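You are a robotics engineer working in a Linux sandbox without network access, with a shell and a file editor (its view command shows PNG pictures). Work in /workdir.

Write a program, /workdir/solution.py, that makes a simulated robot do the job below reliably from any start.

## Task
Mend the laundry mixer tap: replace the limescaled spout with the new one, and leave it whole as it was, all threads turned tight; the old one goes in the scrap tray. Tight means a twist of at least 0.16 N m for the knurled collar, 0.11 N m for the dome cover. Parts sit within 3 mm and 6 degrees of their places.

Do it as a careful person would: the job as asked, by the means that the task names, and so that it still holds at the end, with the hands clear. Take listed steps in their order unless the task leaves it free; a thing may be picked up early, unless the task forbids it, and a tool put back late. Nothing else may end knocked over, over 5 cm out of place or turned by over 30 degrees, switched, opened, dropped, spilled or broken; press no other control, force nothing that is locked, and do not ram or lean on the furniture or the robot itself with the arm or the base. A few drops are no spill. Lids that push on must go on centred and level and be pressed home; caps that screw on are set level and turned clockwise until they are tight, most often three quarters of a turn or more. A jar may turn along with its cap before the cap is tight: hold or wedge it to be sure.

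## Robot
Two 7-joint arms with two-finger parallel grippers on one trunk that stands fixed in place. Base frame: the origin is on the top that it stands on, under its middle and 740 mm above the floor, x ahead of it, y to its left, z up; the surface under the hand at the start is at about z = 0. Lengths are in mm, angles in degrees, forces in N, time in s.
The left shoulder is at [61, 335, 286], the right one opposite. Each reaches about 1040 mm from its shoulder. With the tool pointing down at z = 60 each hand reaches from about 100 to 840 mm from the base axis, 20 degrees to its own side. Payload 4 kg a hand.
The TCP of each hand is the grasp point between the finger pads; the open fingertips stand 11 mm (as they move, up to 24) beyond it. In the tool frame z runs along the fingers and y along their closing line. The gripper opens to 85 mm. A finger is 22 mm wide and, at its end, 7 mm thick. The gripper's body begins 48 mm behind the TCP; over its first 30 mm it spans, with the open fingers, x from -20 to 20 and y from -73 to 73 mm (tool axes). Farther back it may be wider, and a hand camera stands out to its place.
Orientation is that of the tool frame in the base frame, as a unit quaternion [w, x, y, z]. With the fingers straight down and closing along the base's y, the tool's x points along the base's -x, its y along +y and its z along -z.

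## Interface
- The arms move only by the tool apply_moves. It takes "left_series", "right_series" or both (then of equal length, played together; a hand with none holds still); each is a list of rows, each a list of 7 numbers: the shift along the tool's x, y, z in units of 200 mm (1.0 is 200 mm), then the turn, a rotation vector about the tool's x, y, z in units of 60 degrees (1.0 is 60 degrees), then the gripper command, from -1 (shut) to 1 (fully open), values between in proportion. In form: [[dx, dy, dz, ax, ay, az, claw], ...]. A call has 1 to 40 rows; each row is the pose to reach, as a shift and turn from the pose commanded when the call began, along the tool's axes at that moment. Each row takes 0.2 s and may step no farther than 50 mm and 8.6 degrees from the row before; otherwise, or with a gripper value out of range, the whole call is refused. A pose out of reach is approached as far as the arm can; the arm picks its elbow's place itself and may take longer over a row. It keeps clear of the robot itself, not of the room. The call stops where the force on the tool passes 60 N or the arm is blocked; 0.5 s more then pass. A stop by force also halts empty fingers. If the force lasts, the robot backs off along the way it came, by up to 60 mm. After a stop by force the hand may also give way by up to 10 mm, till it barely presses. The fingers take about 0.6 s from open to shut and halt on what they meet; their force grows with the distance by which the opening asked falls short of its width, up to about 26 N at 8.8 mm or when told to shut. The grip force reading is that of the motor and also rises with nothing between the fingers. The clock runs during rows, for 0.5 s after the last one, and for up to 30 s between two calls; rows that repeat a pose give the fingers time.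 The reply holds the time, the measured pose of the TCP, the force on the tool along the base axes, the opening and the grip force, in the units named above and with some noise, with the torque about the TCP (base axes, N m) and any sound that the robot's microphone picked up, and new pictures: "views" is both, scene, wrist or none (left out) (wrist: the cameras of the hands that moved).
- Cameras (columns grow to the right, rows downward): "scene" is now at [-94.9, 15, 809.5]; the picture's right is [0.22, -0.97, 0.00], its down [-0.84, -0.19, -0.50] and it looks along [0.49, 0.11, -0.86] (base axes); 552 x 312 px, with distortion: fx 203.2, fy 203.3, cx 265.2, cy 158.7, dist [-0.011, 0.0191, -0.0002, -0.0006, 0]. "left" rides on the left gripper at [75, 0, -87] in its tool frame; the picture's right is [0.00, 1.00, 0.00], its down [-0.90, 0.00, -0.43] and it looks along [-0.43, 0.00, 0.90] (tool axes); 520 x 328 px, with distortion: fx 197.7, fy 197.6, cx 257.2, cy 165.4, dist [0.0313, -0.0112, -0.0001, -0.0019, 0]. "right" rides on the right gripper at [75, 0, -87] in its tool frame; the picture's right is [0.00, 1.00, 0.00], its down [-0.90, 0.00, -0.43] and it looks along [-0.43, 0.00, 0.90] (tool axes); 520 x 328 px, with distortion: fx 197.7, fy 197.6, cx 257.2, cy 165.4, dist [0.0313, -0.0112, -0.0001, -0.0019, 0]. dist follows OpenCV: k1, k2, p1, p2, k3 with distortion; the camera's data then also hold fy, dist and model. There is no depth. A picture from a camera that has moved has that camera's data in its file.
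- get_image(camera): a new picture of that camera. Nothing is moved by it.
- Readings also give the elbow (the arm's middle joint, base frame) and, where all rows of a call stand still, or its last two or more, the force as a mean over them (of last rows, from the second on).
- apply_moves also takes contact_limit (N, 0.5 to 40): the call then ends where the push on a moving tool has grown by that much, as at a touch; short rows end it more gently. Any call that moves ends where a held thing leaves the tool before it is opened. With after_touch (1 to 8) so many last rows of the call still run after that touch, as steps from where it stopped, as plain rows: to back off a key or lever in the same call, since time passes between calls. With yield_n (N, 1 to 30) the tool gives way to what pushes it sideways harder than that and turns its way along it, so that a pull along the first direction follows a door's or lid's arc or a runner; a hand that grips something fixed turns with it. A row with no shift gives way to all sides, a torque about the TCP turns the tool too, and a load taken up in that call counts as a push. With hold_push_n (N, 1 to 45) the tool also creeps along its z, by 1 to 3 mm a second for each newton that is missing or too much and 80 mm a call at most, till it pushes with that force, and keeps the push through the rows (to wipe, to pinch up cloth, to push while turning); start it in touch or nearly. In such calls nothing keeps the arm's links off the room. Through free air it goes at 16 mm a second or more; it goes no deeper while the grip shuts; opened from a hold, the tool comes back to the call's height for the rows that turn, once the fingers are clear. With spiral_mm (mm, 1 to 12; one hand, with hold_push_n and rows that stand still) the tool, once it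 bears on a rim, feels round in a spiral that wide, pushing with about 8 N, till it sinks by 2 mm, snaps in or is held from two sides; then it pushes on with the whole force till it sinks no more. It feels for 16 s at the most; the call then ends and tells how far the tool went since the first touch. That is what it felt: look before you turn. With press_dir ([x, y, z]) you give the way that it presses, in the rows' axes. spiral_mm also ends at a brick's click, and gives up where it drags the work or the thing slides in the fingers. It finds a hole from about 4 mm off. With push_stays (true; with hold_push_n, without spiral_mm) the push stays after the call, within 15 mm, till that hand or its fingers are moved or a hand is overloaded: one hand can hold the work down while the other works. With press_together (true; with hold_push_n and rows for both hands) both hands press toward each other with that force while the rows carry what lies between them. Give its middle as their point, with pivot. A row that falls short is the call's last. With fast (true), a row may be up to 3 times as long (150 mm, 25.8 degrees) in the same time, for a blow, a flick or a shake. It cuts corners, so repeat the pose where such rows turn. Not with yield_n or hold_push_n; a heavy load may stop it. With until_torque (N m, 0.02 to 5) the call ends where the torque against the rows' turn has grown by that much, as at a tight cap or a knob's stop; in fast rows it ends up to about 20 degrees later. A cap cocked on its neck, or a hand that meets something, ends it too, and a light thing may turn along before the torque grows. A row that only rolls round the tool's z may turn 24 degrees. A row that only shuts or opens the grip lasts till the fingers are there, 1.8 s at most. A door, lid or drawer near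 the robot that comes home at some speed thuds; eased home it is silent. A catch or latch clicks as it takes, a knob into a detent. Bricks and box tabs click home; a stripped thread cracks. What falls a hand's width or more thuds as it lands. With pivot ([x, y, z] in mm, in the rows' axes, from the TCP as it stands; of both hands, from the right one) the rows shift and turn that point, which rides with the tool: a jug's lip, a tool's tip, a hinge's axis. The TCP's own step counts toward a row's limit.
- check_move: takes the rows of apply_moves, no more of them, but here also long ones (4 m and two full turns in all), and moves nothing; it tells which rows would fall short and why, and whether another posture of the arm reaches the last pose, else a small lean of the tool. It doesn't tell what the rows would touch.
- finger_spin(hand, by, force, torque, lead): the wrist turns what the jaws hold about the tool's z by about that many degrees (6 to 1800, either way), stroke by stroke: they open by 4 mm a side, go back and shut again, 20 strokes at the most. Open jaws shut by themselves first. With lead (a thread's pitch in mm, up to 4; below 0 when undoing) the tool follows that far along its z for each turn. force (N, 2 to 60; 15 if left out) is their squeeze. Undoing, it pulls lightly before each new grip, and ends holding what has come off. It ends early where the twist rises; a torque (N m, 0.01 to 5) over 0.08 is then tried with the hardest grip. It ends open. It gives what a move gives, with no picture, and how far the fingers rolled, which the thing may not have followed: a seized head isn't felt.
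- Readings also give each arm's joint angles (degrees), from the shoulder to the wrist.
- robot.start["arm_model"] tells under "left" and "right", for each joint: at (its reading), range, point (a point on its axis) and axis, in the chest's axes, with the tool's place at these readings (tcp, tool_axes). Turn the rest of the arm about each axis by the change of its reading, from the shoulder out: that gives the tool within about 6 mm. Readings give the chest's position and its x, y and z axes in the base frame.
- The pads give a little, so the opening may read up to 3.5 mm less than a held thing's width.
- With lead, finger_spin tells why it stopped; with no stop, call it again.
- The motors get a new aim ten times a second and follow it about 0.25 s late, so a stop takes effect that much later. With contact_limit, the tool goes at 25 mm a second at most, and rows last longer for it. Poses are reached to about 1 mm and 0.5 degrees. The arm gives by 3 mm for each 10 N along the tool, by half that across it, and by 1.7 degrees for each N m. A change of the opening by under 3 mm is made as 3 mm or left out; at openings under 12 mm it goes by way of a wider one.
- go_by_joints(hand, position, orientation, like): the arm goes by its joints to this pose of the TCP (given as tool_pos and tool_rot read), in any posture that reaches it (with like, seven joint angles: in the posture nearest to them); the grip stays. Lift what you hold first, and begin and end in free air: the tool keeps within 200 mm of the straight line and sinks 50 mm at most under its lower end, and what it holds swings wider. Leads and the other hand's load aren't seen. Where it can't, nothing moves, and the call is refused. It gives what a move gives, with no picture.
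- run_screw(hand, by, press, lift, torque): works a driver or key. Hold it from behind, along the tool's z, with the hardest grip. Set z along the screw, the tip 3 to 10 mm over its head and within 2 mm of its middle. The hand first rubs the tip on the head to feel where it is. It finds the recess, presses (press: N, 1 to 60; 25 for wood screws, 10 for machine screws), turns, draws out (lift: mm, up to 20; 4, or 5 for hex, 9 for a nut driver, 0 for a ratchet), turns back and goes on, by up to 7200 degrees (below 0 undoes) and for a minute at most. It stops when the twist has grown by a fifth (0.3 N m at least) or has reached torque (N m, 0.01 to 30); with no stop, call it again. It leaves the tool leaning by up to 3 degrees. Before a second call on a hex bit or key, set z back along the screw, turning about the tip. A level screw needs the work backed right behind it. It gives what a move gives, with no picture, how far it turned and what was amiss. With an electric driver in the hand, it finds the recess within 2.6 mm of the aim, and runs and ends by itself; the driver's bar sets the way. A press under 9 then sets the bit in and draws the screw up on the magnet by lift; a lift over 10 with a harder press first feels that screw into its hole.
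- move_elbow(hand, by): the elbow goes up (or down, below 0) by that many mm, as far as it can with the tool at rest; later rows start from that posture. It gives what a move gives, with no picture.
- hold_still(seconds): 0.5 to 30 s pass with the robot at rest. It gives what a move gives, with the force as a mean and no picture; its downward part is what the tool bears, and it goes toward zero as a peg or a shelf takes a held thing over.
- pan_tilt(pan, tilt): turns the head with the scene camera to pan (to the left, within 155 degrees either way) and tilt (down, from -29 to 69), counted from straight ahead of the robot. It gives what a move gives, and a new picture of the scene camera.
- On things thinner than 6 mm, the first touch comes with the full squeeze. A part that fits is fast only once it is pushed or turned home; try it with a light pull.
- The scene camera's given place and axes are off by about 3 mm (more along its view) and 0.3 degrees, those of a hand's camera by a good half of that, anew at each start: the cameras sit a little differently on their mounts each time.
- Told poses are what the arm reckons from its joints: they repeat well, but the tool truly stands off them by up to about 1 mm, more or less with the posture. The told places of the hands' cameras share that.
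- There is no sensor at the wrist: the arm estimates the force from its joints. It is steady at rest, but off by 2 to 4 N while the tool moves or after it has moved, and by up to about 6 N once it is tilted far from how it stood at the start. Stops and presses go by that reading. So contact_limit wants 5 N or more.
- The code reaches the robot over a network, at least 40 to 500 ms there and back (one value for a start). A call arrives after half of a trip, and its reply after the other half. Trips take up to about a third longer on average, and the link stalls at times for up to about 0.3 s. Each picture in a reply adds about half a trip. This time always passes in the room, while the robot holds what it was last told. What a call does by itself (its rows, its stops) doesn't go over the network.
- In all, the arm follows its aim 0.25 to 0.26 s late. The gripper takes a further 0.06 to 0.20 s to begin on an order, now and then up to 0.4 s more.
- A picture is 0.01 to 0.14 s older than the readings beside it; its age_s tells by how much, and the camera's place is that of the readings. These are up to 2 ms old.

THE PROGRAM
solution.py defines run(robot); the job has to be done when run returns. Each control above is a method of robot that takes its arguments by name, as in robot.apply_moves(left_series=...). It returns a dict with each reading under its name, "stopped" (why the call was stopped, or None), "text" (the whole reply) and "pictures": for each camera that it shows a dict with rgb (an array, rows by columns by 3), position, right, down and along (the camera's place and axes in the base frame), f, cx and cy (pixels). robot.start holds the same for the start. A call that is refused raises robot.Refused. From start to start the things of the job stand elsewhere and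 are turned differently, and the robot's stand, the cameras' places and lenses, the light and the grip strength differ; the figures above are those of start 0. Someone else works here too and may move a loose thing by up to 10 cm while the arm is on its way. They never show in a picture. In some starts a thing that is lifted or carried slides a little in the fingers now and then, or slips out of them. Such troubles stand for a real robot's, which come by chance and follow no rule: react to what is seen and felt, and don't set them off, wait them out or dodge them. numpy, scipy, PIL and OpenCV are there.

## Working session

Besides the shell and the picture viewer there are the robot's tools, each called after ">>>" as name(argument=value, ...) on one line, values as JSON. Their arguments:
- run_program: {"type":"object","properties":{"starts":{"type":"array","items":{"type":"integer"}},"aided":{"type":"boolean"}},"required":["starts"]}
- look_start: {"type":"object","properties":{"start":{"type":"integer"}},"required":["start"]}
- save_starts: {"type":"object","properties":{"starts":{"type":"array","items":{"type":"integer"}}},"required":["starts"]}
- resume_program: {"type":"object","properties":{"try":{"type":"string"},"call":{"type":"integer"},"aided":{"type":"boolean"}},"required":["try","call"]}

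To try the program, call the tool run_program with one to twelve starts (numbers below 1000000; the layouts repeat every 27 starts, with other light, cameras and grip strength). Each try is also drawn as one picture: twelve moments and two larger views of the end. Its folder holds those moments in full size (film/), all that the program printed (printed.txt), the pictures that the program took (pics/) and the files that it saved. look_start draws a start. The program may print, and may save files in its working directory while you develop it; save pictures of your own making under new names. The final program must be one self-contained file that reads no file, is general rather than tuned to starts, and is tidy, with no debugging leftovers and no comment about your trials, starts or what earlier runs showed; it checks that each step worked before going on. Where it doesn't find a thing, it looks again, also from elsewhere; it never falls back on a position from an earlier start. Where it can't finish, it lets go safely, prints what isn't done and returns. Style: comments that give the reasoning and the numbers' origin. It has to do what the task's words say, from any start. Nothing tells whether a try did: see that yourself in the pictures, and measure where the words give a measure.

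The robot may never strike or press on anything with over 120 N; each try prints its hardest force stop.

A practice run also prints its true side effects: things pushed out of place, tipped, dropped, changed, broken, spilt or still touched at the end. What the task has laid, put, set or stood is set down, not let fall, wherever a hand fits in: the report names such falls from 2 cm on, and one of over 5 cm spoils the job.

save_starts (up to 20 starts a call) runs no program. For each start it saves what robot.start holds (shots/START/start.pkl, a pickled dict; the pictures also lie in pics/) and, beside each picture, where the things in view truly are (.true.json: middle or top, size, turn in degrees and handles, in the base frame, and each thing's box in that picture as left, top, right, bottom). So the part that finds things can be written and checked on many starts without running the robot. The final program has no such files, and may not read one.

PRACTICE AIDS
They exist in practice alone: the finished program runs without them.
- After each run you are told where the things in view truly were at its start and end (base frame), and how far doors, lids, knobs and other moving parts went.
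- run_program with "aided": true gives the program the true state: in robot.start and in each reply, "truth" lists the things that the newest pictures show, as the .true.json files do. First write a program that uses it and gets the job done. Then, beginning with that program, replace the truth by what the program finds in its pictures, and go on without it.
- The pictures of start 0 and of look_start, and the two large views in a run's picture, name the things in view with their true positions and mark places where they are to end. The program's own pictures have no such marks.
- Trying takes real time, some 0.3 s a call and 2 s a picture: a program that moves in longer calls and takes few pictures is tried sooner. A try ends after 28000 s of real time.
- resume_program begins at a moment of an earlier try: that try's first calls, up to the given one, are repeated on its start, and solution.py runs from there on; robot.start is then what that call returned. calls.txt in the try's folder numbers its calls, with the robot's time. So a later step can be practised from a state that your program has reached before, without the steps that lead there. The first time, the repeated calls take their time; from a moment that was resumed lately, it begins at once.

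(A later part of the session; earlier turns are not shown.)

>>> run_program(starts=[10,15,100,101,102,103,104,105,106,107,108,109], aided=true)

```text
start 10: the program ran to its end; ended at 397 s after 178 calls; force stops 0; side effects: none; picture: runs/024_start10/film.png
truly, at the start (base frame, mm): new spout middle [559.0, 226.0, 59.0], turned 8.0 degrees; glide ring middle [305.0, 120.0, 134.0], turned 45.0 degrees; knurled collar middle [304.0, 120.0, 145.0], turned 45.0 degrees; dome cover middle [304.0, 120.0, 160.0], turned 45.0 degrees; tap handle middle [331.0, 93.0, 190.0], turned 45.0 degrees; limescaled spout middle [360.0, 65.0, 117.0], turned 45.0 degrees; mixer scrap top [211.0, -211.0, 4.0], turned 25.0 degrees
truly, at the end (base frame, mm): new spout middle [559.0, 226.0, 59.0], turned 8.0 degrees; glide ring middle [586.0, -92.0, 4.0], turned 10.0 degrees; knurled collar middle [296.0, -71.0, 6.0], turned 95.0 degrees; dome cover middle [486.0, -177.0, 9.0], turned -54.0 degrees; tap handle middle [367.0, -181.0, 20.0], turned 0.0 degrees; limescaled spout middle [214.0, -217.0, 31.0], turned 24.0 degrees; mixer scrap top [211.0, -211.0, 4.0], turned 25.0 degrees; scrap tray middle [211.0, -211.0, 14.0], turned 25.0 degrees; leaflet middle [431.0, 526.0, 133.0], turned 45.0 degrees
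TROUBLE Trouble('neither arm reaches')

start 15: the program ran to its end; ended at 691 s after 384 calls; force stops 0; side effects: none; picture: runs/024_start15/film.png
truly, at the start (base frame, mm): new spout middle [222.0, -115.0, 59.0], turned -89.0 degrees; glide ring middle [269.0, 50.0, 134.0], turned -90.0 degrees; knurled collar middle [270.0, 50.0, 145.0], turned -90.0 degrees; dome cover middle [270.0, 50.0, 160.0], turned -90.0 degrees; tap handle middle [232.0, 50.0, 190.0], turned -90.0 degrees; limescaled spout middle [191.0, 50.0, 117.0], turned -90.0 degrees; mixer scrap top [306.0, 315.0, 4.0], turned -117.0 degrees; leaflet middle [485.0, -173.0, 133.0], turned -87.0 degrees; spout stand middle [233.0, -114.0, 24.0], turned -89.0 degrees
truly, at the end (base frame, mm): new spout middle [192.0, 47.0, 118.0], turned -88.0 degrees; glide ring middle [271.0, 50.0, 135.0], turned -89.0 degrees; knurled collar middle [270.0, 50.0, 145.0], turned 21.0 degrees; dome cover middle [270.0, 50.0, 160.0], turned -91.0 degrees; tap handle middle [232.0, 50.0, 190.0], turned -90.0 degrees; limescaled spout middle [307.0, 303.0, 31.0], turned 63.0 degrees; mixer scrap top [306.0, 315.0, 4.0], turned -117.0 degrees; scrap tray middle [306.0, 315.0, 14.0], turned -117.0 degrees

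start 100: the program ran to its end; ended at 831 s after 417 calls; force stops 0; side effects: none; picture: runs/024_start100/film.png
truly, at the start (base frame, mm): new spout middle [344.0, -291.0, 59.0], turned -89.0 degrees; glide ring middle [369.0, -100.0, 134.0], turned -90.0 degrees; knurled collar middle [370.0, -100.0, 145.0], turned -90.0 degrees; dome cover middle [370.0, -100.0, 160.0], turned -90.0 degrees; tap handle middle [332.0, -100.0, 190.0], turned -90.0 degrees; limescaled spout middle [291.0, -100.0, 117.0], turned -90.0 degrees; mixer scrap top [264.0, 123.0, 4.0], turned -77.0 degrees; scrap tray middle [264.0, 123.0, 14.0], turned -77.0 degrees
truly, at the end (base frame, mm): new spout middle [292.0, -102.0, 118.0], turned -89.0 degrees; glide ring middle [371.0, -100.0, 135.0], turned -120.0 degrees; knurled collar middle [370.0, -100.0, 145.0], turned 140.0 degrees; dome cover middle [370.0, -100.0, 160.0], turned 29.0 degrees; tap handle middle [332.0, -100.0, 190.0], turned -90.0 degrees; limescaled spout middle [261.0, 123.0, 31.0], turned -78.0 degrees; mixer scrap top [264.0, 123.0, 4.0], turned -77.0 degrees; spout stand middle [355.0, -290.0, 24.0], turned -89.0 degrees

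start 101: the program ran to its end; ended at 301 s after 147 calls; force stops 0; side effects: none; picture: runs/024_start101/film.png
truly, at the start (base frame, mm): new spout middle [336.0, -310.0, 59.0], turned -71.0 degrees; glide ring middle [319.0, -50.0, 134.0], turned -90.0 degrees; knurled collar middle [320.0, -50.0, 145.0], turned -90.0 degrees; dome cover middle [320.0, -50.0, 160.0], turned -90.0 degrees; tap handle middle [282.0, -50.0, 190.0], turned -90.0 degrees; limescaled spout middle [241.0, -50.0, 117.0], turned -90.0 degrees; mixer scrap top [339.0, 237.0, 4.0], turned -72.0 degrees
truly, at the end (base frame, mm): new spout middle [336.0, -310.0, 59.0], turned -71.0 degrees; glide ring middle [382.0, -470.0, 4.0], turned -158.0 degrees; knurled collar middle [600.0, -11.0, 6.0], turned -164.0 degrees; dome cover middle [470.0, 89.0, 9.0], turned -149.0 degrees; tap handle middle [491.0, -60.0, 20.0], turned 0.0 degrees; limescaled spout middle [242.0, -52.0, 117.0], turned -88.0 degrees; mixer scrap top [339.0, 237.0, 4.0], turned -72.0 degrees; spout stand middle [346.0, -306.0, 24.0], turned -71.0 degrees; leaflet middle [606.0, -359.0, 133.0], turned -92.0 degrees
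TROUBLE Dropped('it slipped out of the fingers')

start 102: the program ran to its end; ended at 826 s after 445 calls; force stops 0; side effects: none; picture: runs/024_start102/film.png
truly, at the start (base frame, mm): new spout middle [239.0, -275.0, 59.0], turned -72.0 degrees; glide ring middle [419.0, -50.0, 134.0], turned -90.0 degrees; knurled collar middle [420.0, -50.0, 145.0], turned -90.0 degrees; dome cover middle [420.0, -50.0, 160.0], turned -90.0 degrees; tap handle middle [382.0, -50.0, 190.0], turned -90.0 degrees; limescaled spout middle [341.0, -50.0, 117.0], turned -90.0 degrees; mixer scrap top [512.0, 244.0, 4.0], turned -82.0 degrees; spout stand middle [249.0, -272.0, 24.0], turned -72.0 degrees; leaflet middle [642.0, -405.0, 133.0], turned -109.0 degrees; scrap tray middle [512.0, 244.0, 14.0], turned -82.0 degrees
truly, at the end (base frame, mm): new spout middle [342.0, -50.0, 118.0], turned -91.0 degrees; glide ring middle [421.0, -50.0, 135.0], turned -91.0 degrees; knurled collar middle [420.0, -50.0, 145.0], turned 23.0 degrees; dome cover middle [420.0, -50.0, 160.0], turned 23.0 degrees; tap handle middle [382.0, -50.0, 190.0], turned -90.0 degrees; limescaled spout middle [506.0, 244.0, 31.0], turned -81.0 degrees; mixer scrap top [512.0, 244.0, 4.0], turned -82.0 degrees; spout stand middle [249.0, -271.0, 24.0], turned -71.0 degrees

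start 103: the program ran to its end; ended at 735 s after 424 calls; force stops 0; side effects: none; picture: runs/024_start103/film.png
truly, at the start (base frame, mm): new spout middle [406.0, -376.0, 59.0], turned -83.0 degrees; glide ring middle [369.0, -100.0, 134.0], turned -90.0 degrees; knurled collar middle [370.0, -100.0, 145.0], turned -90.0 degrees; dome cover middle [370.0, -100.0, 160.0], turned -90.0 degrees; tap handle middle [332.0, -100.0, 190.0], turned -90.0 degrees; limescaled spout middle [291.0, -100.0, 117.0], turned -90.0 degrees; mixer scrap top [241.0, 127.0, 4.0], turned -104.0 degrees; scrap tray middle [241.0, 127.0, 14.0], turned -104.0 degrees
truly, at the end (base frame, mm): new spout middle [292.0, -99.0, 118.0], turned -91.0 degrees; glide ring middle [371.0, -100.0, 135.0], turned -122.0 degrees; knurled collar middle [370.0, -100.0, 145.0], turned 20.0 degrees; dome cover middle [370.0, -100.0, 160.0], turned 21.0 degrees; tap handle middle [332.0, -100.0, 190.0], turned -90.0 degrees; limescaled spout middle [231.0, 125.0, 31.0], turned -105.0 degrees; mixer scrap top [241.0, 127.0, 4.0], turned -104.0 degrees; spout stand middle [417.0, -375.0, 24.0], turned -83.0 degrees

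start 104: the program ran to its end; ended at 891 s after 533 calls; force stops 0; side effects: none; picture: runs/024_start104/film.png
truly, at the start (base frame, mm): new spout middle [295.0, -303.0, 59.0], turned -67.0 degrees; glide ring middle [419.0, -50.0, 134.0], turned -90.0 degrees; knurled collar middle [420.0, -50.0, 145.0], turned -90.0 degrees; dome cover middle [420.0, -50.0, 160.0], turned -90.0 degrees; tap handle middle [382.0, -50.0, 190.0], turned -90.0 degrees; limescaled spout middle [341.0, -50.0, 117.0], turned -90.0 degrees; mixer scrap top [505.0, 261.0, 4.0], turned -97.0 degrees; spout stand middle [305.0, -298.0, 24.0], turned -67.0 degrees; leaflet middle [636.0, -375.0, 133.0], turned -72.0 degrees; scrap tray middle [505.0, 261.0, 14.0], turned -97.0 degrees
truly, at the end (base frame, mm): new spout middle [342.0, -51.0, 118.0], turned -90.0 degrees; glide ring middle [421.0, -50.0, 135.0], turned 179.0 degrees; knurled collar middle [420.0, -50.0, 145.0], turned 143.0 degrees; dome cover middle [420.0, -50.0, 160.0], turned 24.0 degrees; tap handle middle [382.0, -50.0, 190.0], turned -90.0 degrees; limescaled spout middle [504.0, 261.0, 31.0], turned -96.0 degrees; mixer scrap top [505.0, 261.0, 4.0], turned -97.0 degrees; spout stand middle [304.0, -297.0, 24.0], turned -67.0 degrees

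start 105: the program ran to its end; ended at 163 s after 77 calls; force stops 0; side effects: none; picture: runs/024_start105/film.png
truly, at the start (base frame, mm): new spout middle [246.0, -183.0, 59.0], turned -95.0 degrees; glide ring middle [419.0, 50.0, 134.0], turned -90.0 degrees; knurled collar middle [420.0, 50.0, 145.0], turned -90.0 degrees; dome cover middle [420.0, 50.0, 160.0], turned -90.0 degrees; tap handle middle [382.0, 50.0, 190.0], turned -90.0 degrees; limescaled spout middle [341.0, 50.0, 117.0], turned -90.0 degrees; mixer scrap top [292.0, 286.0, 4.0], turned -106.0 degrees; scrap tray middle [292.0, 286.0, 14.0], turned -106.0 degrees; spout stand middle [256.0, -184.0, 24.0], turned -95.0 degrees
truly, at the end (base frame, mm): new spout middle [246.0, -183.0, 59.0], turned -95.0 degrees; glide ring middle [419.0, 50.0, 134.0], turned -90.0 degrees; knurled collar middle [420.0, 50.0, 145.0], turned -90.0 degrees; dome cover middle [420.0, 50.0, 163.0], turned -86.0 degrees; tap handle middle [537.0, 208.0, 20.0], turned -120.0 degrees; limescaled spout middle [341.0, 50.0, 117.0], turned -90.0 degrees; mixer scrap top [292.0, 286.0, 4.0], turned -106.0 degrees; scrap tray middle [292.0, 286.0, 14.0], turned -106.0 degrees; leaflet middle [673.0, -157.0, 133.0], turned -93.0 degrees; spout stand middle [256.0, -184.0, 24.0], turned -95.0 degrees
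TROUBLE Dropped('it slipped out of the fingers')

start 106: the program ran to its end; ended at 712 s after 404 calls; force stops 0; side effects: none; picture: runs/024_start106/film.png
truly, at the start (base frame, mm): new spout middle [333.0, -262.0, 59.0], turned -78.0 degrees; glide ring middle [419.0, -50.0, 134.0], turned -90.0 degrees; knurled collar middle [420.0, -50.0, 145.0], turned -90.0 degrees; dome cover middle [420.0, -50.0, 160.0], turned -90.0 degrees; tap handle middle [382.0, -50.0, 190.0], turned -90.0 degrees; limescaled spout middle [341.0, -50.0, 117.0], turned -90.0 degrees; mixer scrap top [291.0, 193.0, 4.0], turned -99.0 degrees; scrap tray middle [291.0, 193.0, 14.0], turned -99.0 degrees; spout stand middle [343.0, -259.0, 24.0], turned -78.0 degrees
truly, at the end (base frame, mm): new spout middle [342.0, -50.0, 118.0], turned -91.0 degrees; glide ring middle [421.0, -50.0, 135.0], turned -122.0 degrees; knurled collar middle [420.0, -50.0, 145.0], turned 28.0 degrees; dome cover middle [420.0, -50.0, 160.0], turned 28.0 degrees; tap handle middle [382.0, -50.0, 190.0], turned -90.0 degrees; limescaled spout middle [282.0, 200.0, 31.0], turned -99.0 degrees; mixer scrap top [291.0, 193.0, 4.0], turned -99.0 degrees; spout stand middle [343.0, -259.0, 24.0], turned -78.0 degrees

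start 107: the program ran to its end; ended at 578 s after 343 calls; force stops 0; side effects: none; picture: runs/024_start107/film.png
truly, at the start (base frame, mm): new spout middle [273.0, -356.0, 59.0], turned -87.0 degrees; glide ring middle [419.0, -100.0, 134.0], turned -90.0 degrees; knurled collar middle [420.0, -100.0, 145.0], turned -90.0 degrees; dome cover middle [420.0, -100.0, 160.0], turned -90.0 degrees; tap handle middle [382.0, -100.0, 190.0], turned -90.0 degrees; limescaled spout middle [341.0, -100.0, 117.0], turned -90.0 degrees; mixer scrap top [369.0, 132.0, 4.0], turned -61.0 degrees; scrap tray middle [369.0, 132.0, 14.0], turned -61.0 degrees
truly, at the end (base frame, mm): new spout middle [342.0, -99.0, 118.0], turned -91.0 degrees; glide ring middle [420.0, -101.0, 135.0], turned -151.0 degrees; knurled collar middle [420.0, -100.0, 145.0], turned 18.0 degrees; dome cover middle [480.0, -292.0, 9.0], turned -177.0 degrees; tap handle middle [580.0, -70.0, 20.0], turned 0.0 degrees; limescaled spout middle [362.0, 127.0, 31.0], turned -60.0 degrees; mixer scrap top [369.0, 132.0, 4.0], turned -61.0 degrees; spout stand middle [283.0, -356.0, 24.0], turned -87.0 degrees; leaflet middle [682.0, -357.0, 133.0], turned -99.0 degrees; scrap tray middle [369.0, 132.0, 14.0], turned -61.0 degrees
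TROUBLE Trouble('could not pick up the dome cover')

start 108: the program ran to its end; ended at 301 s after 131 calls; force stops 0; side effects: none; picture: runs/024_start108/film.png
truly, at the start (base frame, mm): new spout middle [301.0, -201.0, 59.0], turned -109.0 degrees; glide ring middle [419.0, 0.0, 134.0], turned -90.0 degrees; knurled collar middle [420.0, 0.0, 145.0], turned -90.0 degrees; dome cover middle [420.0, 0.0, 160.0], turned -90.0 degrees; tap handle middle [382.0, 0.0, 190.0], turned -90.0 degrees; limescaled spout middle [341.0, 0.0, 117.0], turned -90.0 degrees; mixer scrap top [467.0, 304.0, 4.0], turned -59.0 degrees; spout stand middle [311.0, -205.0, 24.0], turned -109.0 degrees
truly, at the end (base frame, mm): new spout middle [301.0, -201.0, 59.0], turned -109.0 degrees; glide ring middle [419.0, 0.0, 135.0], turned -88.0 degrees; knurled collar middle [323.0, 189.0, 6.0], turned -120.0 degrees; dome cover middle [641.0, 219.0, 9.0], turned -117.0 degrees; tap handle middle [572.0, 112.0, 20.0], turned -150.0 degrees; limescaled spout middle [342.0, -2.0, 117.0], turned -88.0 degrees; mixer scrap top [467.0, 304.0, 4.0], turned -59.0 degrees; scrap tray middle [467.0, 304.0, 14.0], turned -59.0 degrees; spout stand middle [311.0, -205.0, 24.0], turned -109.0 degrees
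TROUBLE Dropped('it slipped out of the fingers')

start 109: the program ran to its end; ended at 723 s after 415 calls; force stops 0; side effects: none; picture: runs/024_start109/film.png
truly, at the start (base frame, mm): new spout middle [327.0, -179.0, 59.0], turned -123.0 degrees; glide ring middle [369.0, 50.0, 134.0], turned -90.0 degrees; knurled collar middle [370.0, 50.0, 145.0], turned -90.0 degrees; dome cover middle [370.0, 50.0, 160.0], turned -90.0 degrees; tap handle middle [332.0, 50.0, 190.0], turned -90.0 degrees; limescaled spout middle [291.0, 50.0, 117.0], turned -90.0 degrees; mixer scrap top [319.0, 386.0, 4.0], turned -110.0 degrees; spout stand middle [336.0, -185.0, 24.0], turned -123.0 degrees; leaflet middle [616.0, -220.0, 133.0], turned -98.0 degrees
truly, at the end (base frame, mm): new spout middle [292.0, 50.0, 118.0], turned -90.0 degrees; glide ring middle [371.0, 50.0, 135.0], turned -121.0 degrees; knurled collar middle [370.0, 50.0, 145.0], turned -88.0 degrees; dome cover middle [370.0, 50.0, 160.0], turned -89.0 degrees; tap handle middle [332.0, 50.0, 190.0], turned -90.0 degrees; limescaled spout middle [325.0, 387.0, 31.0], turned 69.0 degrees; mixer scrap top [319.0, 386.0, 4.0], turned -110.0 degrees; scrap tray middle [319.0, 386.0, 14.0], turned -110.0 degrees
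```

```bash
cd /workdir; tools/sm 024; for s in 101 105 108; do echo == $s; grep -B5 -A3 TROUBLE runs/024_start$s/log.txt | sed -E 's/ J( -?[0-9]+){7}//' | cut -c1-420; done; grep -E "check|PLAN" runs/024_start10/log.txt | cut -c1-300; grep -E "FIND|NADIR" runs/024_start107/log.txt | tail -22
```

```text
024_start10 plate 0.67 fitplate 0.81 tap 0.78 stem 0.96 tray 0.64 spout 0.60     nfind 0
    laid [1.0, -0.8, -0.6, 0.8] tray [-5.2] seat [] turn [] snap [] | 
     TROUBLE Trouble('neither arm reaches')
024_start15 plate 0.56 fitplate 0.84 tap 0.74 stem 0.97 tray 0.68 spout 0.71 new 0.73 sleeve 0.80 find 0.57 nadir 0.55 nfind 12
    laid [0.4, -0.8, -0.6, -0.4] tray [-5.3] seat [-1.4, 0.4, -0.1, 0.9, 1.1] turn ['1.6'] snap ['True'] | collar 8 [0.   0.73] -3 | dome cover 5 [0.   0.58] -1
024_start100 plate 0.62 fitplate 0.83 tap 0.72 stem 0.96 tray 0.59 spout 0.61 new 0.84 sleeve 0.82 find 0.55 nadir 0.52 nfind 12
    laid [1.2, -0.6, 0.0, -0.6] tray [-4.4] seat [-0.7, 0.7, -0.5, 0.6, 0.9] turn ['0.7'] snap ['True'] | collar 4 [0.   0.18 0.19 0.14 0.14 0.16] -20 | collar 8 [0.   0.39 0.46 0.27 0.1  0.04 0.67] -3 | dome cover 5 [0.   0.71] 0
024_start101 plate 0.63 fitplate 0.87 tap 0.69 stem 0.98 tray 0.97 spout 0.58     nfind 0
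    laid [0.9, -0.3, -0.2] tray [] seat [] turn [] snap [] | 
     TROUBLE Dropped('it slipped out of the fingers')
024_start102 plate 0.62 fitplate 0.83 tap 0.67 stem 0.96 tray 0.65 spout 0.74 new 0.63 sleeve 0.79 find 0.53 nadir 0.67 nfind 12
    laid [1.3, -1.1, -0.3, 0.3] tray [-5.5] seat [-1.1, 0.9, 0.3, 0.2, 0.8] turn ['-0.7'] snap ['True'] | collar 6 [0.   0.08 0.08 0.   0.09 0.1  0.1  0.04 0.08 0.08 0.16] -23 | collar 8 [0.   0.71] 24 | dome cover 1 [ 0.    0.07  0.09  0.04  0.18  0.25  0.03  0.07  0.29  0.23  0.08 -0.02] 59 | dome cover 5 [ 0.   -0.07  0.22 -0.1   0.14  0.06 -0.09 -0.03 -0.03 -0.04  0.1   0.18] 19 | dome cover 6 [ 0.    0.06  0.16  0.16  0.21  0.19  0.34  0.18 -0.06  0.24  0.53  0.68] 22
024_start103 plate 0.59 fitplate 0.84 tap 0.69 stem 0.96 tray 0.65 spout 0.60 new 0.79 sleeve 0.84 find 0.56 nadir 0.52 nfind 12
    laid [1.0, -0.7, -0.2, -0.0] tray [-5.2] seat [-1.2, 0.8, -0.2, 0.6, 0.9] turn ['-1.8'] snap ['True'] | collar 6 [ 0.    0.01 -0.03  0.08  0.19  0.1   0.16  0.13  0.07  0.07  0.07 -0.04] 51 | collar 9 [0.   0.3  0.37 0.44 0.67] 54 | dome cover 6 [0.   0.83] 116
024_start104 plate 0.61 fitplate 0.81 tap 0.75 stem 0.95 tray 0.68 spout 0.69 new 0.77 sleeve 0.86 find 0.03 nadir 0.66 nfind 20
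    laid [0.8, -0.7, 0.0, -0.6] tray [-5.4] seat [0.0, 0.6, 0.1, 0.5, 0.9] turn ['-0.0'] snap ['True'] | collar 8 [0.   0.32 0.7 ] -3 | dome cover 5 [0.   0.68] -2
024_start105 plate 0.61 fitplate 0.85 tap 0.69 stem 0.97 tray 0.99 spout 0.53     nfind 0
    laid [0.9] tray [] seat [] turn [] snap [] | 
     TROUBLE Dropped('it slipped out of the fingers')
024_start106 plate 0.61 fitplate 0.85 tap 0.74 stem 0.97 tray 0.69 spout 0.58 new 0.78 sleeve 0.85 find 0.50 nadir 0.56 nfind 12
    laid [1.2, -0.5, -0.6, -0.2] tray [-4.9] seat [-1.3, 0.5, -0.1, 3.6, 0.8] turn ['-0.9'] snap ['True'] | collar 8 [0.   0.22 0.25 0.58] -4 | dome cover 5 [0.   0.77] -3
024_start107 plate 0.59 fitplate 0.72 tap 0.67 stem 0.94 tray 0.58 spout 0.55 new 0.76 sleeve 0.83 find 0.21 nadir 0.82 nfind 16
    laid [1.1, -0.4, -0.5, -0.0] tray [-4.4] seat [-0.3, 0.9, 6.1] turn [] snap [] | collar 2 [ 0.    0.07 -0.02  0.01 -0.08 -0.12 -0.07 -0.16 -0.03  0.02  0.09  0.1 ] 24 | collar 6 [ 0.    0.13 -0.06  0.   -0.03 -0.04 -0.08 -0.14 -0.1  -0.04] -24 | collar 8 [0.   0.24 0.72] -5
     TROUBLE Trouble('could not pick up the dome cover')
024_start108 plate 0.60 fitplate 0.86 tap 0.69 stem 0.98 tray 0.98 spout 0.54     nfind 0
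    laid [0.7, -0.4] tray [] seat [] turn [] snap [] | 
     TROUBLE Dropped('it slipped out of the fingers')
024_start109 plate 0.67 fitplate 0.78 tap 0.66 stem 0.93 tray 0.67 spout 0.55 new 0.61 sleeve 0.75 find 0.51 nadir 0.53 nfind 12
    laid [3.2, -0.2, 4.0, -0.1] tray [-5.3] seat [15.0, 0.7, 0.6, 1.7, 0.5, 1.1] turn ['-0.4'] snap ['True'] | collar 0 [0.   0.01 0.09 0.17 0.27 0.13 0.11 0.11 0.11 0.27 0.09 0.28] 67 | collar 9 [0.   0.73] 54 | dome cover 6 [0.   0.85] 114
== 101
#139 t284 r jaws<grasp<take_off<do p 320.7 -50.3 153.0 h 47.5 tl 0.2 0.1 F 1.1 -0.4 2.7 Mz -0.05 w 48.5 g 30
#140 t289 r move<take_off<do p 320.5 -50.5 232.4 h 47.5 tl 0.2 0.1 F 2.6 0.5 -1.3 Mz -0.12 w 48.5 g 29
#141 t293 r move<go<travel<lay_down p 381.0 -470.9 231.9 h -23.1 tl -0.0 -0.2 F -1.2 1.9 2.1 Mz -0.05 w 48.5 g 29
#142 t296 r move<go<travel<lay_down p 380.7 -470.8 47.9 h -23.1 tl 0.0 0.2 F 1.6 -1.0 2.7 Mz -0.03 w 48.5 g 29
#143 t298 r move<lower<lay_down<do p 381.2 -471.1 32.5 h -23.0 tl 0.0 0.2 F 1.9 -1.5 2.2 Mz 0.05 w 0.0 g 14 stopped in row 8 (right hand): the held thing left the tool; the commanded pose is now the measured one
TROUBLE Dropped('it slipped out of the fingers')
#144 t300 r  p 381.2 -471.1 32.4 h -23.0 tl 0.0 0.2 F 1.9 -1.4 2.2 Mz 0.06 w 0.0 g 15
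#145 pic scene 
[('new spout', [336.0, -310.0, 59.0], -71.0, 0), ('glide ring', [382.0, -470.0, 4.0], -158.0, 0), ('knurled collar', [600.0, -11.0, 6.0], -164.0, 0), ('dome cover', [470.0, 89.0, 9.0], -149.0, 0), ('tap handle', [491.0, -60.0, 20.0], 0.0, 0), ('limescaled spout', [242.0, -52.0, 117.0], -88.0, 1), ('mixer scrap', None, -72.0, None), ('spout stand', [346.0, -306.0, 24.0], -71.0, 0), ('leaflet', [606.0, -359.0, 133.0], 
== 105
#69 t150 l move<unscrew<take_off<do p 420.1 49.7 176.8 h -98.5 tl -0.2 -0.1 F -0.9 2.3 2.6 Mz 0.07 w 62.4 g 0
#70 t152 l jaws<grasp<unscrew<take_off p 420.2 49.5 176.9 h -98.3 tl -0.1 -0.1 F -1.3 1.8 2.4 Mz 0.04 w 47.2 g 33
#71 t155 l move<unscrew<take_off<do p 420.5 50.3 177.6 h 21.8 tl 0.2 -0.1 F -0.9 0.1 1.4 Mz -0.12 w 47.2 g 34
#72 t156 l move<unscrew<take_off<do p 420.4 49.6 179.7 h 21.7 tl 0.2 -0.1 F -1.4 0.9 1.1 Mz -0.20 w 47.2 g 34
#73 t159 l move<take_off<do p 420.2 49.5 233.4 h 21.5 tl -0.1 -0.1 F -2.2 1.4 1.3 Mz 0.07 w 0.3 g 3 stopped in row 14 (left hand): the held thing left the tool; the commanded pose is now the measured one
TROUBLE Dropped('it slipped out of the fingers')
#74 t162 r  p 301.0 -439.7 419.8 h -23.4 tl 0.0 0.1 F 0.9 1.0 -0.1 Mz -0.07 w 85.1 g 0
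#75 pic scene 
[('new spout', [246.0, -183.0, 59.0], -95.0, 0), ('glide ring', [419.0, 50.0, 134.0], -90.0, 1), ('knurled collar', [420.0, 50.0, 145.0], -90.0, 0), ('dome cover', [420.0, 50.0, 163.0], -86.0, 0), ('tap handle', [537.0, 208.0, 20.0], -120.0, 0), ('limescaled spout', [341.0, 50.0, 117.0], -90.0, 1), ('mixer scrap', None, -106.0, None), ('scrap tray', [292.0, 286.0, 14.0], -106.0, 0), ('leaflet', [673.0, -157.0, 133.0]
== 108
#123 t285 l move<unscrew<take_off<do p 420.5 -0.1 165.8 h 16.8 tl -0.1 -0.0 F -3.1 -1.2 1.7 Mz 0.09 w 46.0 g 30
#124 t286 l move<unscrew<take_off<do p 420.5 -0.3 167.9 h 16.8 tl 0.0 0.0 F -1.1 -1.7 0.4 Mz 0.05 w 46.0 g 30
#125 t290 l move<take_off<do p 420.0 0.0 232.7 h 16.7 tl 0.0 -0.1 F -1.1 -0.7 -0.7 Mz -0.04 w 46.0 g 31
#126 t293 l move<go<travel<lay_down p 320.7 169.3 232.6 h -32.4 tl 0.1 -0.1 F 0.6 -1.6 -0.2 Mz 0.04 w 46.0 g 30
#127 t296 l move<go<travel<lay_down p 321.6 169.7 75.2 h -32.4 tl -0.3 -0.0 F 0.9 -0.7 0.5 Mz 0.05 w 12.0 g 3 stopped in row 8 (left hand): the held thing left the tool; the commanded pose is now the measured one
TROUBLE Dropped('it slipped out of the fingers')
#128 t298 r  p 299.9 -440.0 420.2 h -23.7 tl 0.0 -0.0 F 0.2 -0.2 1.0 Mz -0.20 w 85.2 g 0
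#129 pic scene 
[('new spout', [301.0, -201.0, 59.0], -109.0, 0), ('glide ring', [419.0, 0.0, 135.0], -88.0, 1), ('knurled collar', [323.0, 189.0, 6.0], -120.0, 0), ('dome cover', [641.0, 219.0, 9.0], -117.0, 0), ('tap handle', [572.0, 112.0, 20.0], -150.0, 0), ('limescaled spout', [342.0, -2.0, 117.0], -88.0, 1), ('mixer scrap', None, -59.0, None), ('scrap tray', [467.0, 304.0, 14.0], -59.0, 0), ('spout stand', [311.0, -205.0, 24.0
#155 check every row is in reach
PLAN right 12 2.02 (179.5 -140.7 13.0 h-66.0)
FIND glide ring 0.62 (528.4 58.4 0.0 h0.0)
FIND glide ring 0.88 (529.9 58.4 0.0 h0.0)
NADIR glide ring 0.82 (529.5 57.9 0.0 h0.0)
FIND glide ring 0.86 (529.5 57.9 0.0 h0.0)
FIND collar 0.61 (419.0 -483.2 0.0 h0.0)
FIND collar 0.45 (419.0 -483.2 0.0 h0.0)
NADIR collar 0.82 (418.3 -482.5 0.0 h0.0)
FIND collar 0.41 (416.8 -482.5 0.0 h0.0)
FIND dome cover 0.37 (477.3 -293.2 0.0 h0.0)
FIND dome cover 0.24 (478.8 -291.7 0.0 h0.0)
FIND dome cover 0.38 (477.3 -291.7 0.0 h0.0)
FIND dome cover 0.22 (478.8 -291.7 0.0 h0.0)
FIND dome cover 0.39 (477.3 -291.7 0.0 h0.0)
FIND dome cover 0.23 (478.8 -291.7 0.0 h0.0)
FIND dome cover 0.36 (477.3 -293.2 0.0 h0.0)
FIND dome cover 0.24 (478.8 -291.7 0.0 h0.0)
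FIND dome cover 0.38 (477.3 -293.2 0.0 h0.0)
FIND dome cover 0.21 (478.8 -291.7 0.0 h0.0)
```

```bash
cd /workdir && ls && wc -l src/*.py && cat mk && cat src/a_head.py src/b_view.py
```

```text
exp1.py
mk
pics
runs
shots
solution.py
src
src_v1
start0
tools
view
  117 src/a_head.py
  145 src/b_things.py
  162 src/b_view.py
  153 src/c_arm.py
  440 src/d_job.py
   19 src/x_check.py
   26 src/x_dev.py
  142 src/x_stubjob.py
   21 src/x_torque.py
   60 src/x_truth.py
   35 src/z_rec.py
 1320 total
#!/bin/bash
cd /workdir; cat src/a_head.py src/b_view.py src/b_things.py src/c_arm.py src/d_job.py src/z_rec.py src/x_dev.py "$@" > solution.py; python -c "
import ast;ast.parse(open('/workdir/solution.py').read())"; python -m pyflakes solution.py 2>/dev/null
from dataclasses import dataclass

import cv2
import numpy as np
from scipy.spatial.transform import Rotation

UP = np.array([0.0, 0.0, 1.0])
PITCH = 1.3
STEM_TOP = 189.0
CLEAR_Z = 250.0
PLATE_TOP = 50.0
TRAY_FLOOR = 4.0
SLEEVE_ON_TAP = 78.5
SLEEVE_ON_STAND = 20.0
TUBE_GRIP = np.array([65.0, 0.0, 40.5])
TUBE_AXIS = np.array([0.956, 0.0, 0.292])
TUBE_WIDTH = 21.0
RESTING_PITCH = 11.0
CAMERA_OFFSET = 75.0
SLIDE = 9.0


class Trouble(Exception):
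    pass


class Dropped(Trouble):
    pass


def wrap(angle):
    return (angle + 180.0) % 360.0 - 180.0


def along(heading):
    a = np.radians(heading)
    return np.array([np.cos(a), np.sin(a), 0.0])


def heading_of(v):
    return float(np.degrees(np.arctan2(v[1], v[0])))


def at(xy, z):
    return np.array([xy[0], xy[1], z], float)


def best(options):
    return max(options, key=lambda option: option[0])


def turned(rotvec):
    return Rotation.from_rotvec(rotvec, degrees=True).as_matrix()


def rotvec_of(R):
    return Rotation.from_matrix(R).as_rotvec(degrees=True)


def tip_length(opening):
    return np.sqrt(57.15 ** 2 - (opening / 2 - 5.3) ** 2) - 32.2


@dataclass
class Pose:
    p: np.ndarray
    R: np.ndarray

    @staticmethod
    def level(p, heading=0.0):
        return Pose(np.asarray(p, float), turned(heading * UP))

    def __matmul__(self, other):
        return Pose(self.p + self.R @ other.p, self.R @ other.R)

    def inverse(self):
        return Pose(-self.R.T @ self.p, self.R.T)

    def place(self, points):
        return self.p + np.asarray(points, float) @ self.R.T

    def raised_to(self, z):
        return Pose(at(self.p, z), self.R)

    def shifted(self, by):
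        return Pose(self.p + by, self.R)

    @property
    def heading(self):
        return heading_of(self.R[:, 0])

    @property
    def tilt(self):
        return float(np.degrees(np.arccos(np.clip(self.R[2, 2], -1, 1))))


def tool_axes(heading, lean=(0, 0, 0)):
    x = along(heading)
    return np.column_stack([x, np.cross(-UP, x), -UP]) @ turned(lean)


def heading_and_lean(R):
    axis = np.cross(-UP, R[:, 2])
    size = np.linalg.norm(axis)
    lean = axis / max(size, 1e-9) * np.degrees(np.arctan2(size, -R[2, 2]))
    upright = turned(-lean) @ R
    return heading_of(upright[:, 0]), upright.T @ lean


def hand(p, heading):
    return Pose(np.asarray(p, float), tool_axes(heading))


def camera_over(p, z, heading):
    return hand(at(p, z) - CAMERA_OFFSET * along(heading), heading)


CHANNELS = np.float32([[1 / 3, 1.5, 0], [1 / 3, -1.5, 1.5], [1 / 3, 0, -1.5]])


class View:
    def __init__(self, picture, opening=None, mount=np.zeros(6)):
        self.picture, self.mount = picture, mount
        self.axes = np.array([picture["right"], picture["down"], picture["along"]], float)
        self.position = np.array(picture["position"], float)
        self.rgb = cv2.GaussianBlur(np.asarray(picture["rgb"], np.float32), (0, 0), 0.7)
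        self.plain = (self.rgb + 15) @ CHANNELS
        self.colour = np.log(self.rgb + 15) @ CHANNELS
        self.clear = np.zeros(self.rgb.shape[:2], np.float32)
        self.clear[3:-3, 3:-3] = 1
        if opening is not None:
            rows, columns = np.indices(self.clear.shape)
            beside = abs(columns - picture["cx"]) > 0.75 * opening - 2
            self.clear[(rows > picture["cy"] + 18) & beside | (rows > picture["cy"] + 115)] = 0

    def project(self, points, mount=None):
        mount = self.mount if mount is None else mount
        local = ((points - self.position) @ self.axes.T - mount[:3]) @ turned(mount[3:])
        x, y = np.moveaxis(local[..., :2] / np.maximum(local[..., 2:], 1.0), -1, 0)
        pic = self.picture
        k1, k2, p1, p2, k3 = pic.get("dist", np.zeros(5))
        r2 = np.minimum(x * x + y * y, 3.0)
        radial = 1 + r2 * (k1 + r2 * (k2 + r2 * k3))
        u = x * radial + 2 * p1 * x * y + p2 * (r2 + 2 * x * x)
        v = y * radial + 2 * p2 * x * y + p1 * (r2 + 2 * y * y)
        return np.stack([u * pic["f"] + pic["cx"], v * pic.get("fy", pic["f"]) + pic["cy"]], -1) - 0.5

    @staticmethod
    def read(image, pixels):
        where = np.clip(np.atleast_3d(pixels.T).T, -9, 9999).astype(np.float32)
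        values = cv2.remap(image, where, None, cv2.INTER_LINEAR)
        return values.reshape(pixels.shape[:-1] + image.shape[2:])

    def sees(self, pixels):
        return self.read(self.clear, pixels) > 0.99


class Chart:
    def __init__(self, centre, radius, cell):
        self.cell, self.half = cell, int(radius / cell)
        steps = cell * np.arange(-self.half, self.half + 1)
        self.points = at(centre, 0) + np.stack(np.meshgrid(steps, steps, [0.0], indexing="ij"), -1)[:, :, 0]

    def lay(self, view, image, z):
        pixels = view.project(self.points + z * UP)
        return view.read(image, pixels), view.sees(pixels)

    def blend(self, views, image_of, z):
        laid = [self.lay(view, image_of(view), z) for view in views]
        return sum(values * seen for values, seen in laid) / np.maximum(sum(seen for _, seen in laid), 1)

    def edges(self, views, z):
        total, count = 0j, 0
        for view in views:
            colour, seen = self.lay(view, view.colour, z)
            dx, dy = (cv2.Sobel(colour, cv2.CV_32F, *order) / 8 for order in ((0, 1), (1, 0)))
            slope = dx + 1j * dy
            seen = cv2.erode(seen.astype(np.uint8), np.ones((3, 3)))
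            total = total + seen * (slope ** 2).sum(-1) / ((abs(slope) ** 2).sum(-1) + 0.05 ** 2)
            count = count + seen
        return (total / np.maximum(count, 1)).astype(np.complex64)

    def peaks(self, scores, headings, z, count, apart):
        top, which = scores.max(0), scores.argmax(0)
        for _ in range(count):
            index = np.unravel_index(top.argmax(), top.shape)
            yield float(top[index]), Pose.level(at(self.points[index], z), headings[which[index]])
            top = np.where(np.linalg.norm(self.points - self.points[index], axis=-1) < apart, -1.0, top)

    def box(self, length, width, heading):
        reach = int(np.hypot(length, width) / 2 / self.cell) + 1
        x, y = self.cell * (np.indices((2 * reach + 1,) * 2) - reach)
        c, s, _ = along(heading)
        inside = np.minimum(length / 2 - abs(c * x + s * y), width / 2 - abs(c * y - s * x))
        return np.clip(inside / self.cell + 0.5, 0, 1).astype(np.float32)

    def sums(self, values, length, width, heading):
        return cv2.filter2D(values.astype(np.float32), -1, self.box(length, width, heading),
                            borderType=cv2.BORDER_CONSTANT) * self.cell ** 2


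def rim(radius, z, eye=None, foot=None, inner=False, count=40):
    outward = np.array([along(a) for a in np.arange(count) * 360 / count])
    heights = np.full(count, float(z))
    if eye is not None and foot is not None:
        heights[(outward @ eye > radius) != inner] = foot
    return np.stack([radius * outward + np.outer(heights, UP), np.cross(UP, outward)], 1)


def line(a, b, count):
    a, b = np.array(a, float), np.array(b, float)
    points = a + np.outer((np.arange(count) + 0.5) / count, b - a)
    return np.stack([points, np.tile((b - a) / np.linalg.norm(b - a), (count, 1))], 1)


def rod(a, b, radius, eye, count):
    axis = line(a, b, count)
    side = np.cross(axis[:, 1], UP if eye is None else eye - axis[:, 0])
    side = radius * side / np.linalg.norm(side, axis=1, keepdims=True)
    return np.concatenate([axis + sign * np.stack([side, 0 * side], 1) for sign in (1, -1)])


def search(views, outline, centre, radius, z, headings=(0,), cell=2.0, count=3):
    samples = outline(None)
    chart = Chart(centre, radius + np.linalg.norm(samples[:, 0, :2], axis=1).max() + cell, cell)
    inner = Chart(centre, radius, cell)
    levels = 4 * np.round(samples[:, 0, 2] / 4)
    fields = {level: chart.edges(views, z + level) for level in set(levels)}
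    size = 2 * inner.half + 1
    scores = np.zeros((len(headings), size, size), np.float32)
    for score, heading in zip(scores, headings):
        for (point, tangent), level in zip(samples @ turned(heading * UP).T, levels):
            i, j = np.round(point[:2] / cell).astype(int) + chart.half - inner.half
            across = np.complex64(-(tangent[0] - 1j * tangent[1]) ** 2)
            score += (fields[level][i:i + size, j:j + size] * across).real / len(samples)
    return list(inner.peaks(scores, headings, z, count, 20))


def fit(views, outline, pose, spread, mount_spread=np.zeros(6), reaches=(3, 2, 1.5, 1.5)):
    sigma = np.r_[spread, mount_spread].astype(float)
    free = np.flatnonzero(sigma)

    def posed(x):
        return pose @ Pose(x[:3], turned(x[3:6]))

    def pixels(view, x, points):
        return view.project(posed(x).place(points), view.mount + x[6:])

    x = np.zeros(12)
    for reach in reaches:
        rows, misses, strengths = [], [], []
        for view in views:
            points, tangents = np.moveaxis(outline(posed(x).inverse().place(view.position)), 1, 0)
            here = pixels(view, x, points)
            normal = (pixels(view, x, points + tangents) - here) @ [[0, 1], [-1, 0]]
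            normal /= np.maximum(np.linalg.norm(normal, axis=1, keepdims=True), 1e-9)
            offsets = np.arange(-reach, reach + 0.01, 0.125)
            probes = here[:, None] + offsets[:, None] * normal[:, None]
            half = 0.6 * normal[:, None]
            before, after = view.read(view.plain, probes - half), view.read(view.plain, probes + half)
            step = np.linalg.norm(after - before, axis=-1) / np.maximum(after[..., :1].mean(1), 15)
            peak = (step * np.exp(-0.5 * (offsets / (1.5 * reach)) ** 2)).argmax(1)
            strength = step[np.arange(len(peak)), peak] * (abs(offsets[peak]) < reach)
            slopes = [((pixels(view, x + 0.1 * np.eye(12)[k], points) - here) * normal).sum(1) / 0.1 for k in free]
            seen = view.sees(here)
            rows.append(np.transpose(slopes)[seen])
            misses.append(offsets[peak][seen])
            strengths.append(strength[seen])
        J, miss, strength = map(np.concatenate, (rows, misses, strengths))
        trust = strength ** 2 / (strength ** 2 + 0.08 ** 2)
        prior, change = 1 / sigma[free] ** 2, np.zeros(len(free))
        for _ in range(5):
            weight = trust / (1 + ((miss - J @ change) / (0.4 * reach)) ** 2)
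            change = np.linalg.solve((J.T * weight) @ J + np.diag(prior), (J.T * weight) @ miss - prior * x[free])
        x[free] += change
    support = (trust * (abs(miss - J @ change) < 1.0)).sum() / max(len(miss), 20)
    return posed(x), float(support), x[6:]
```

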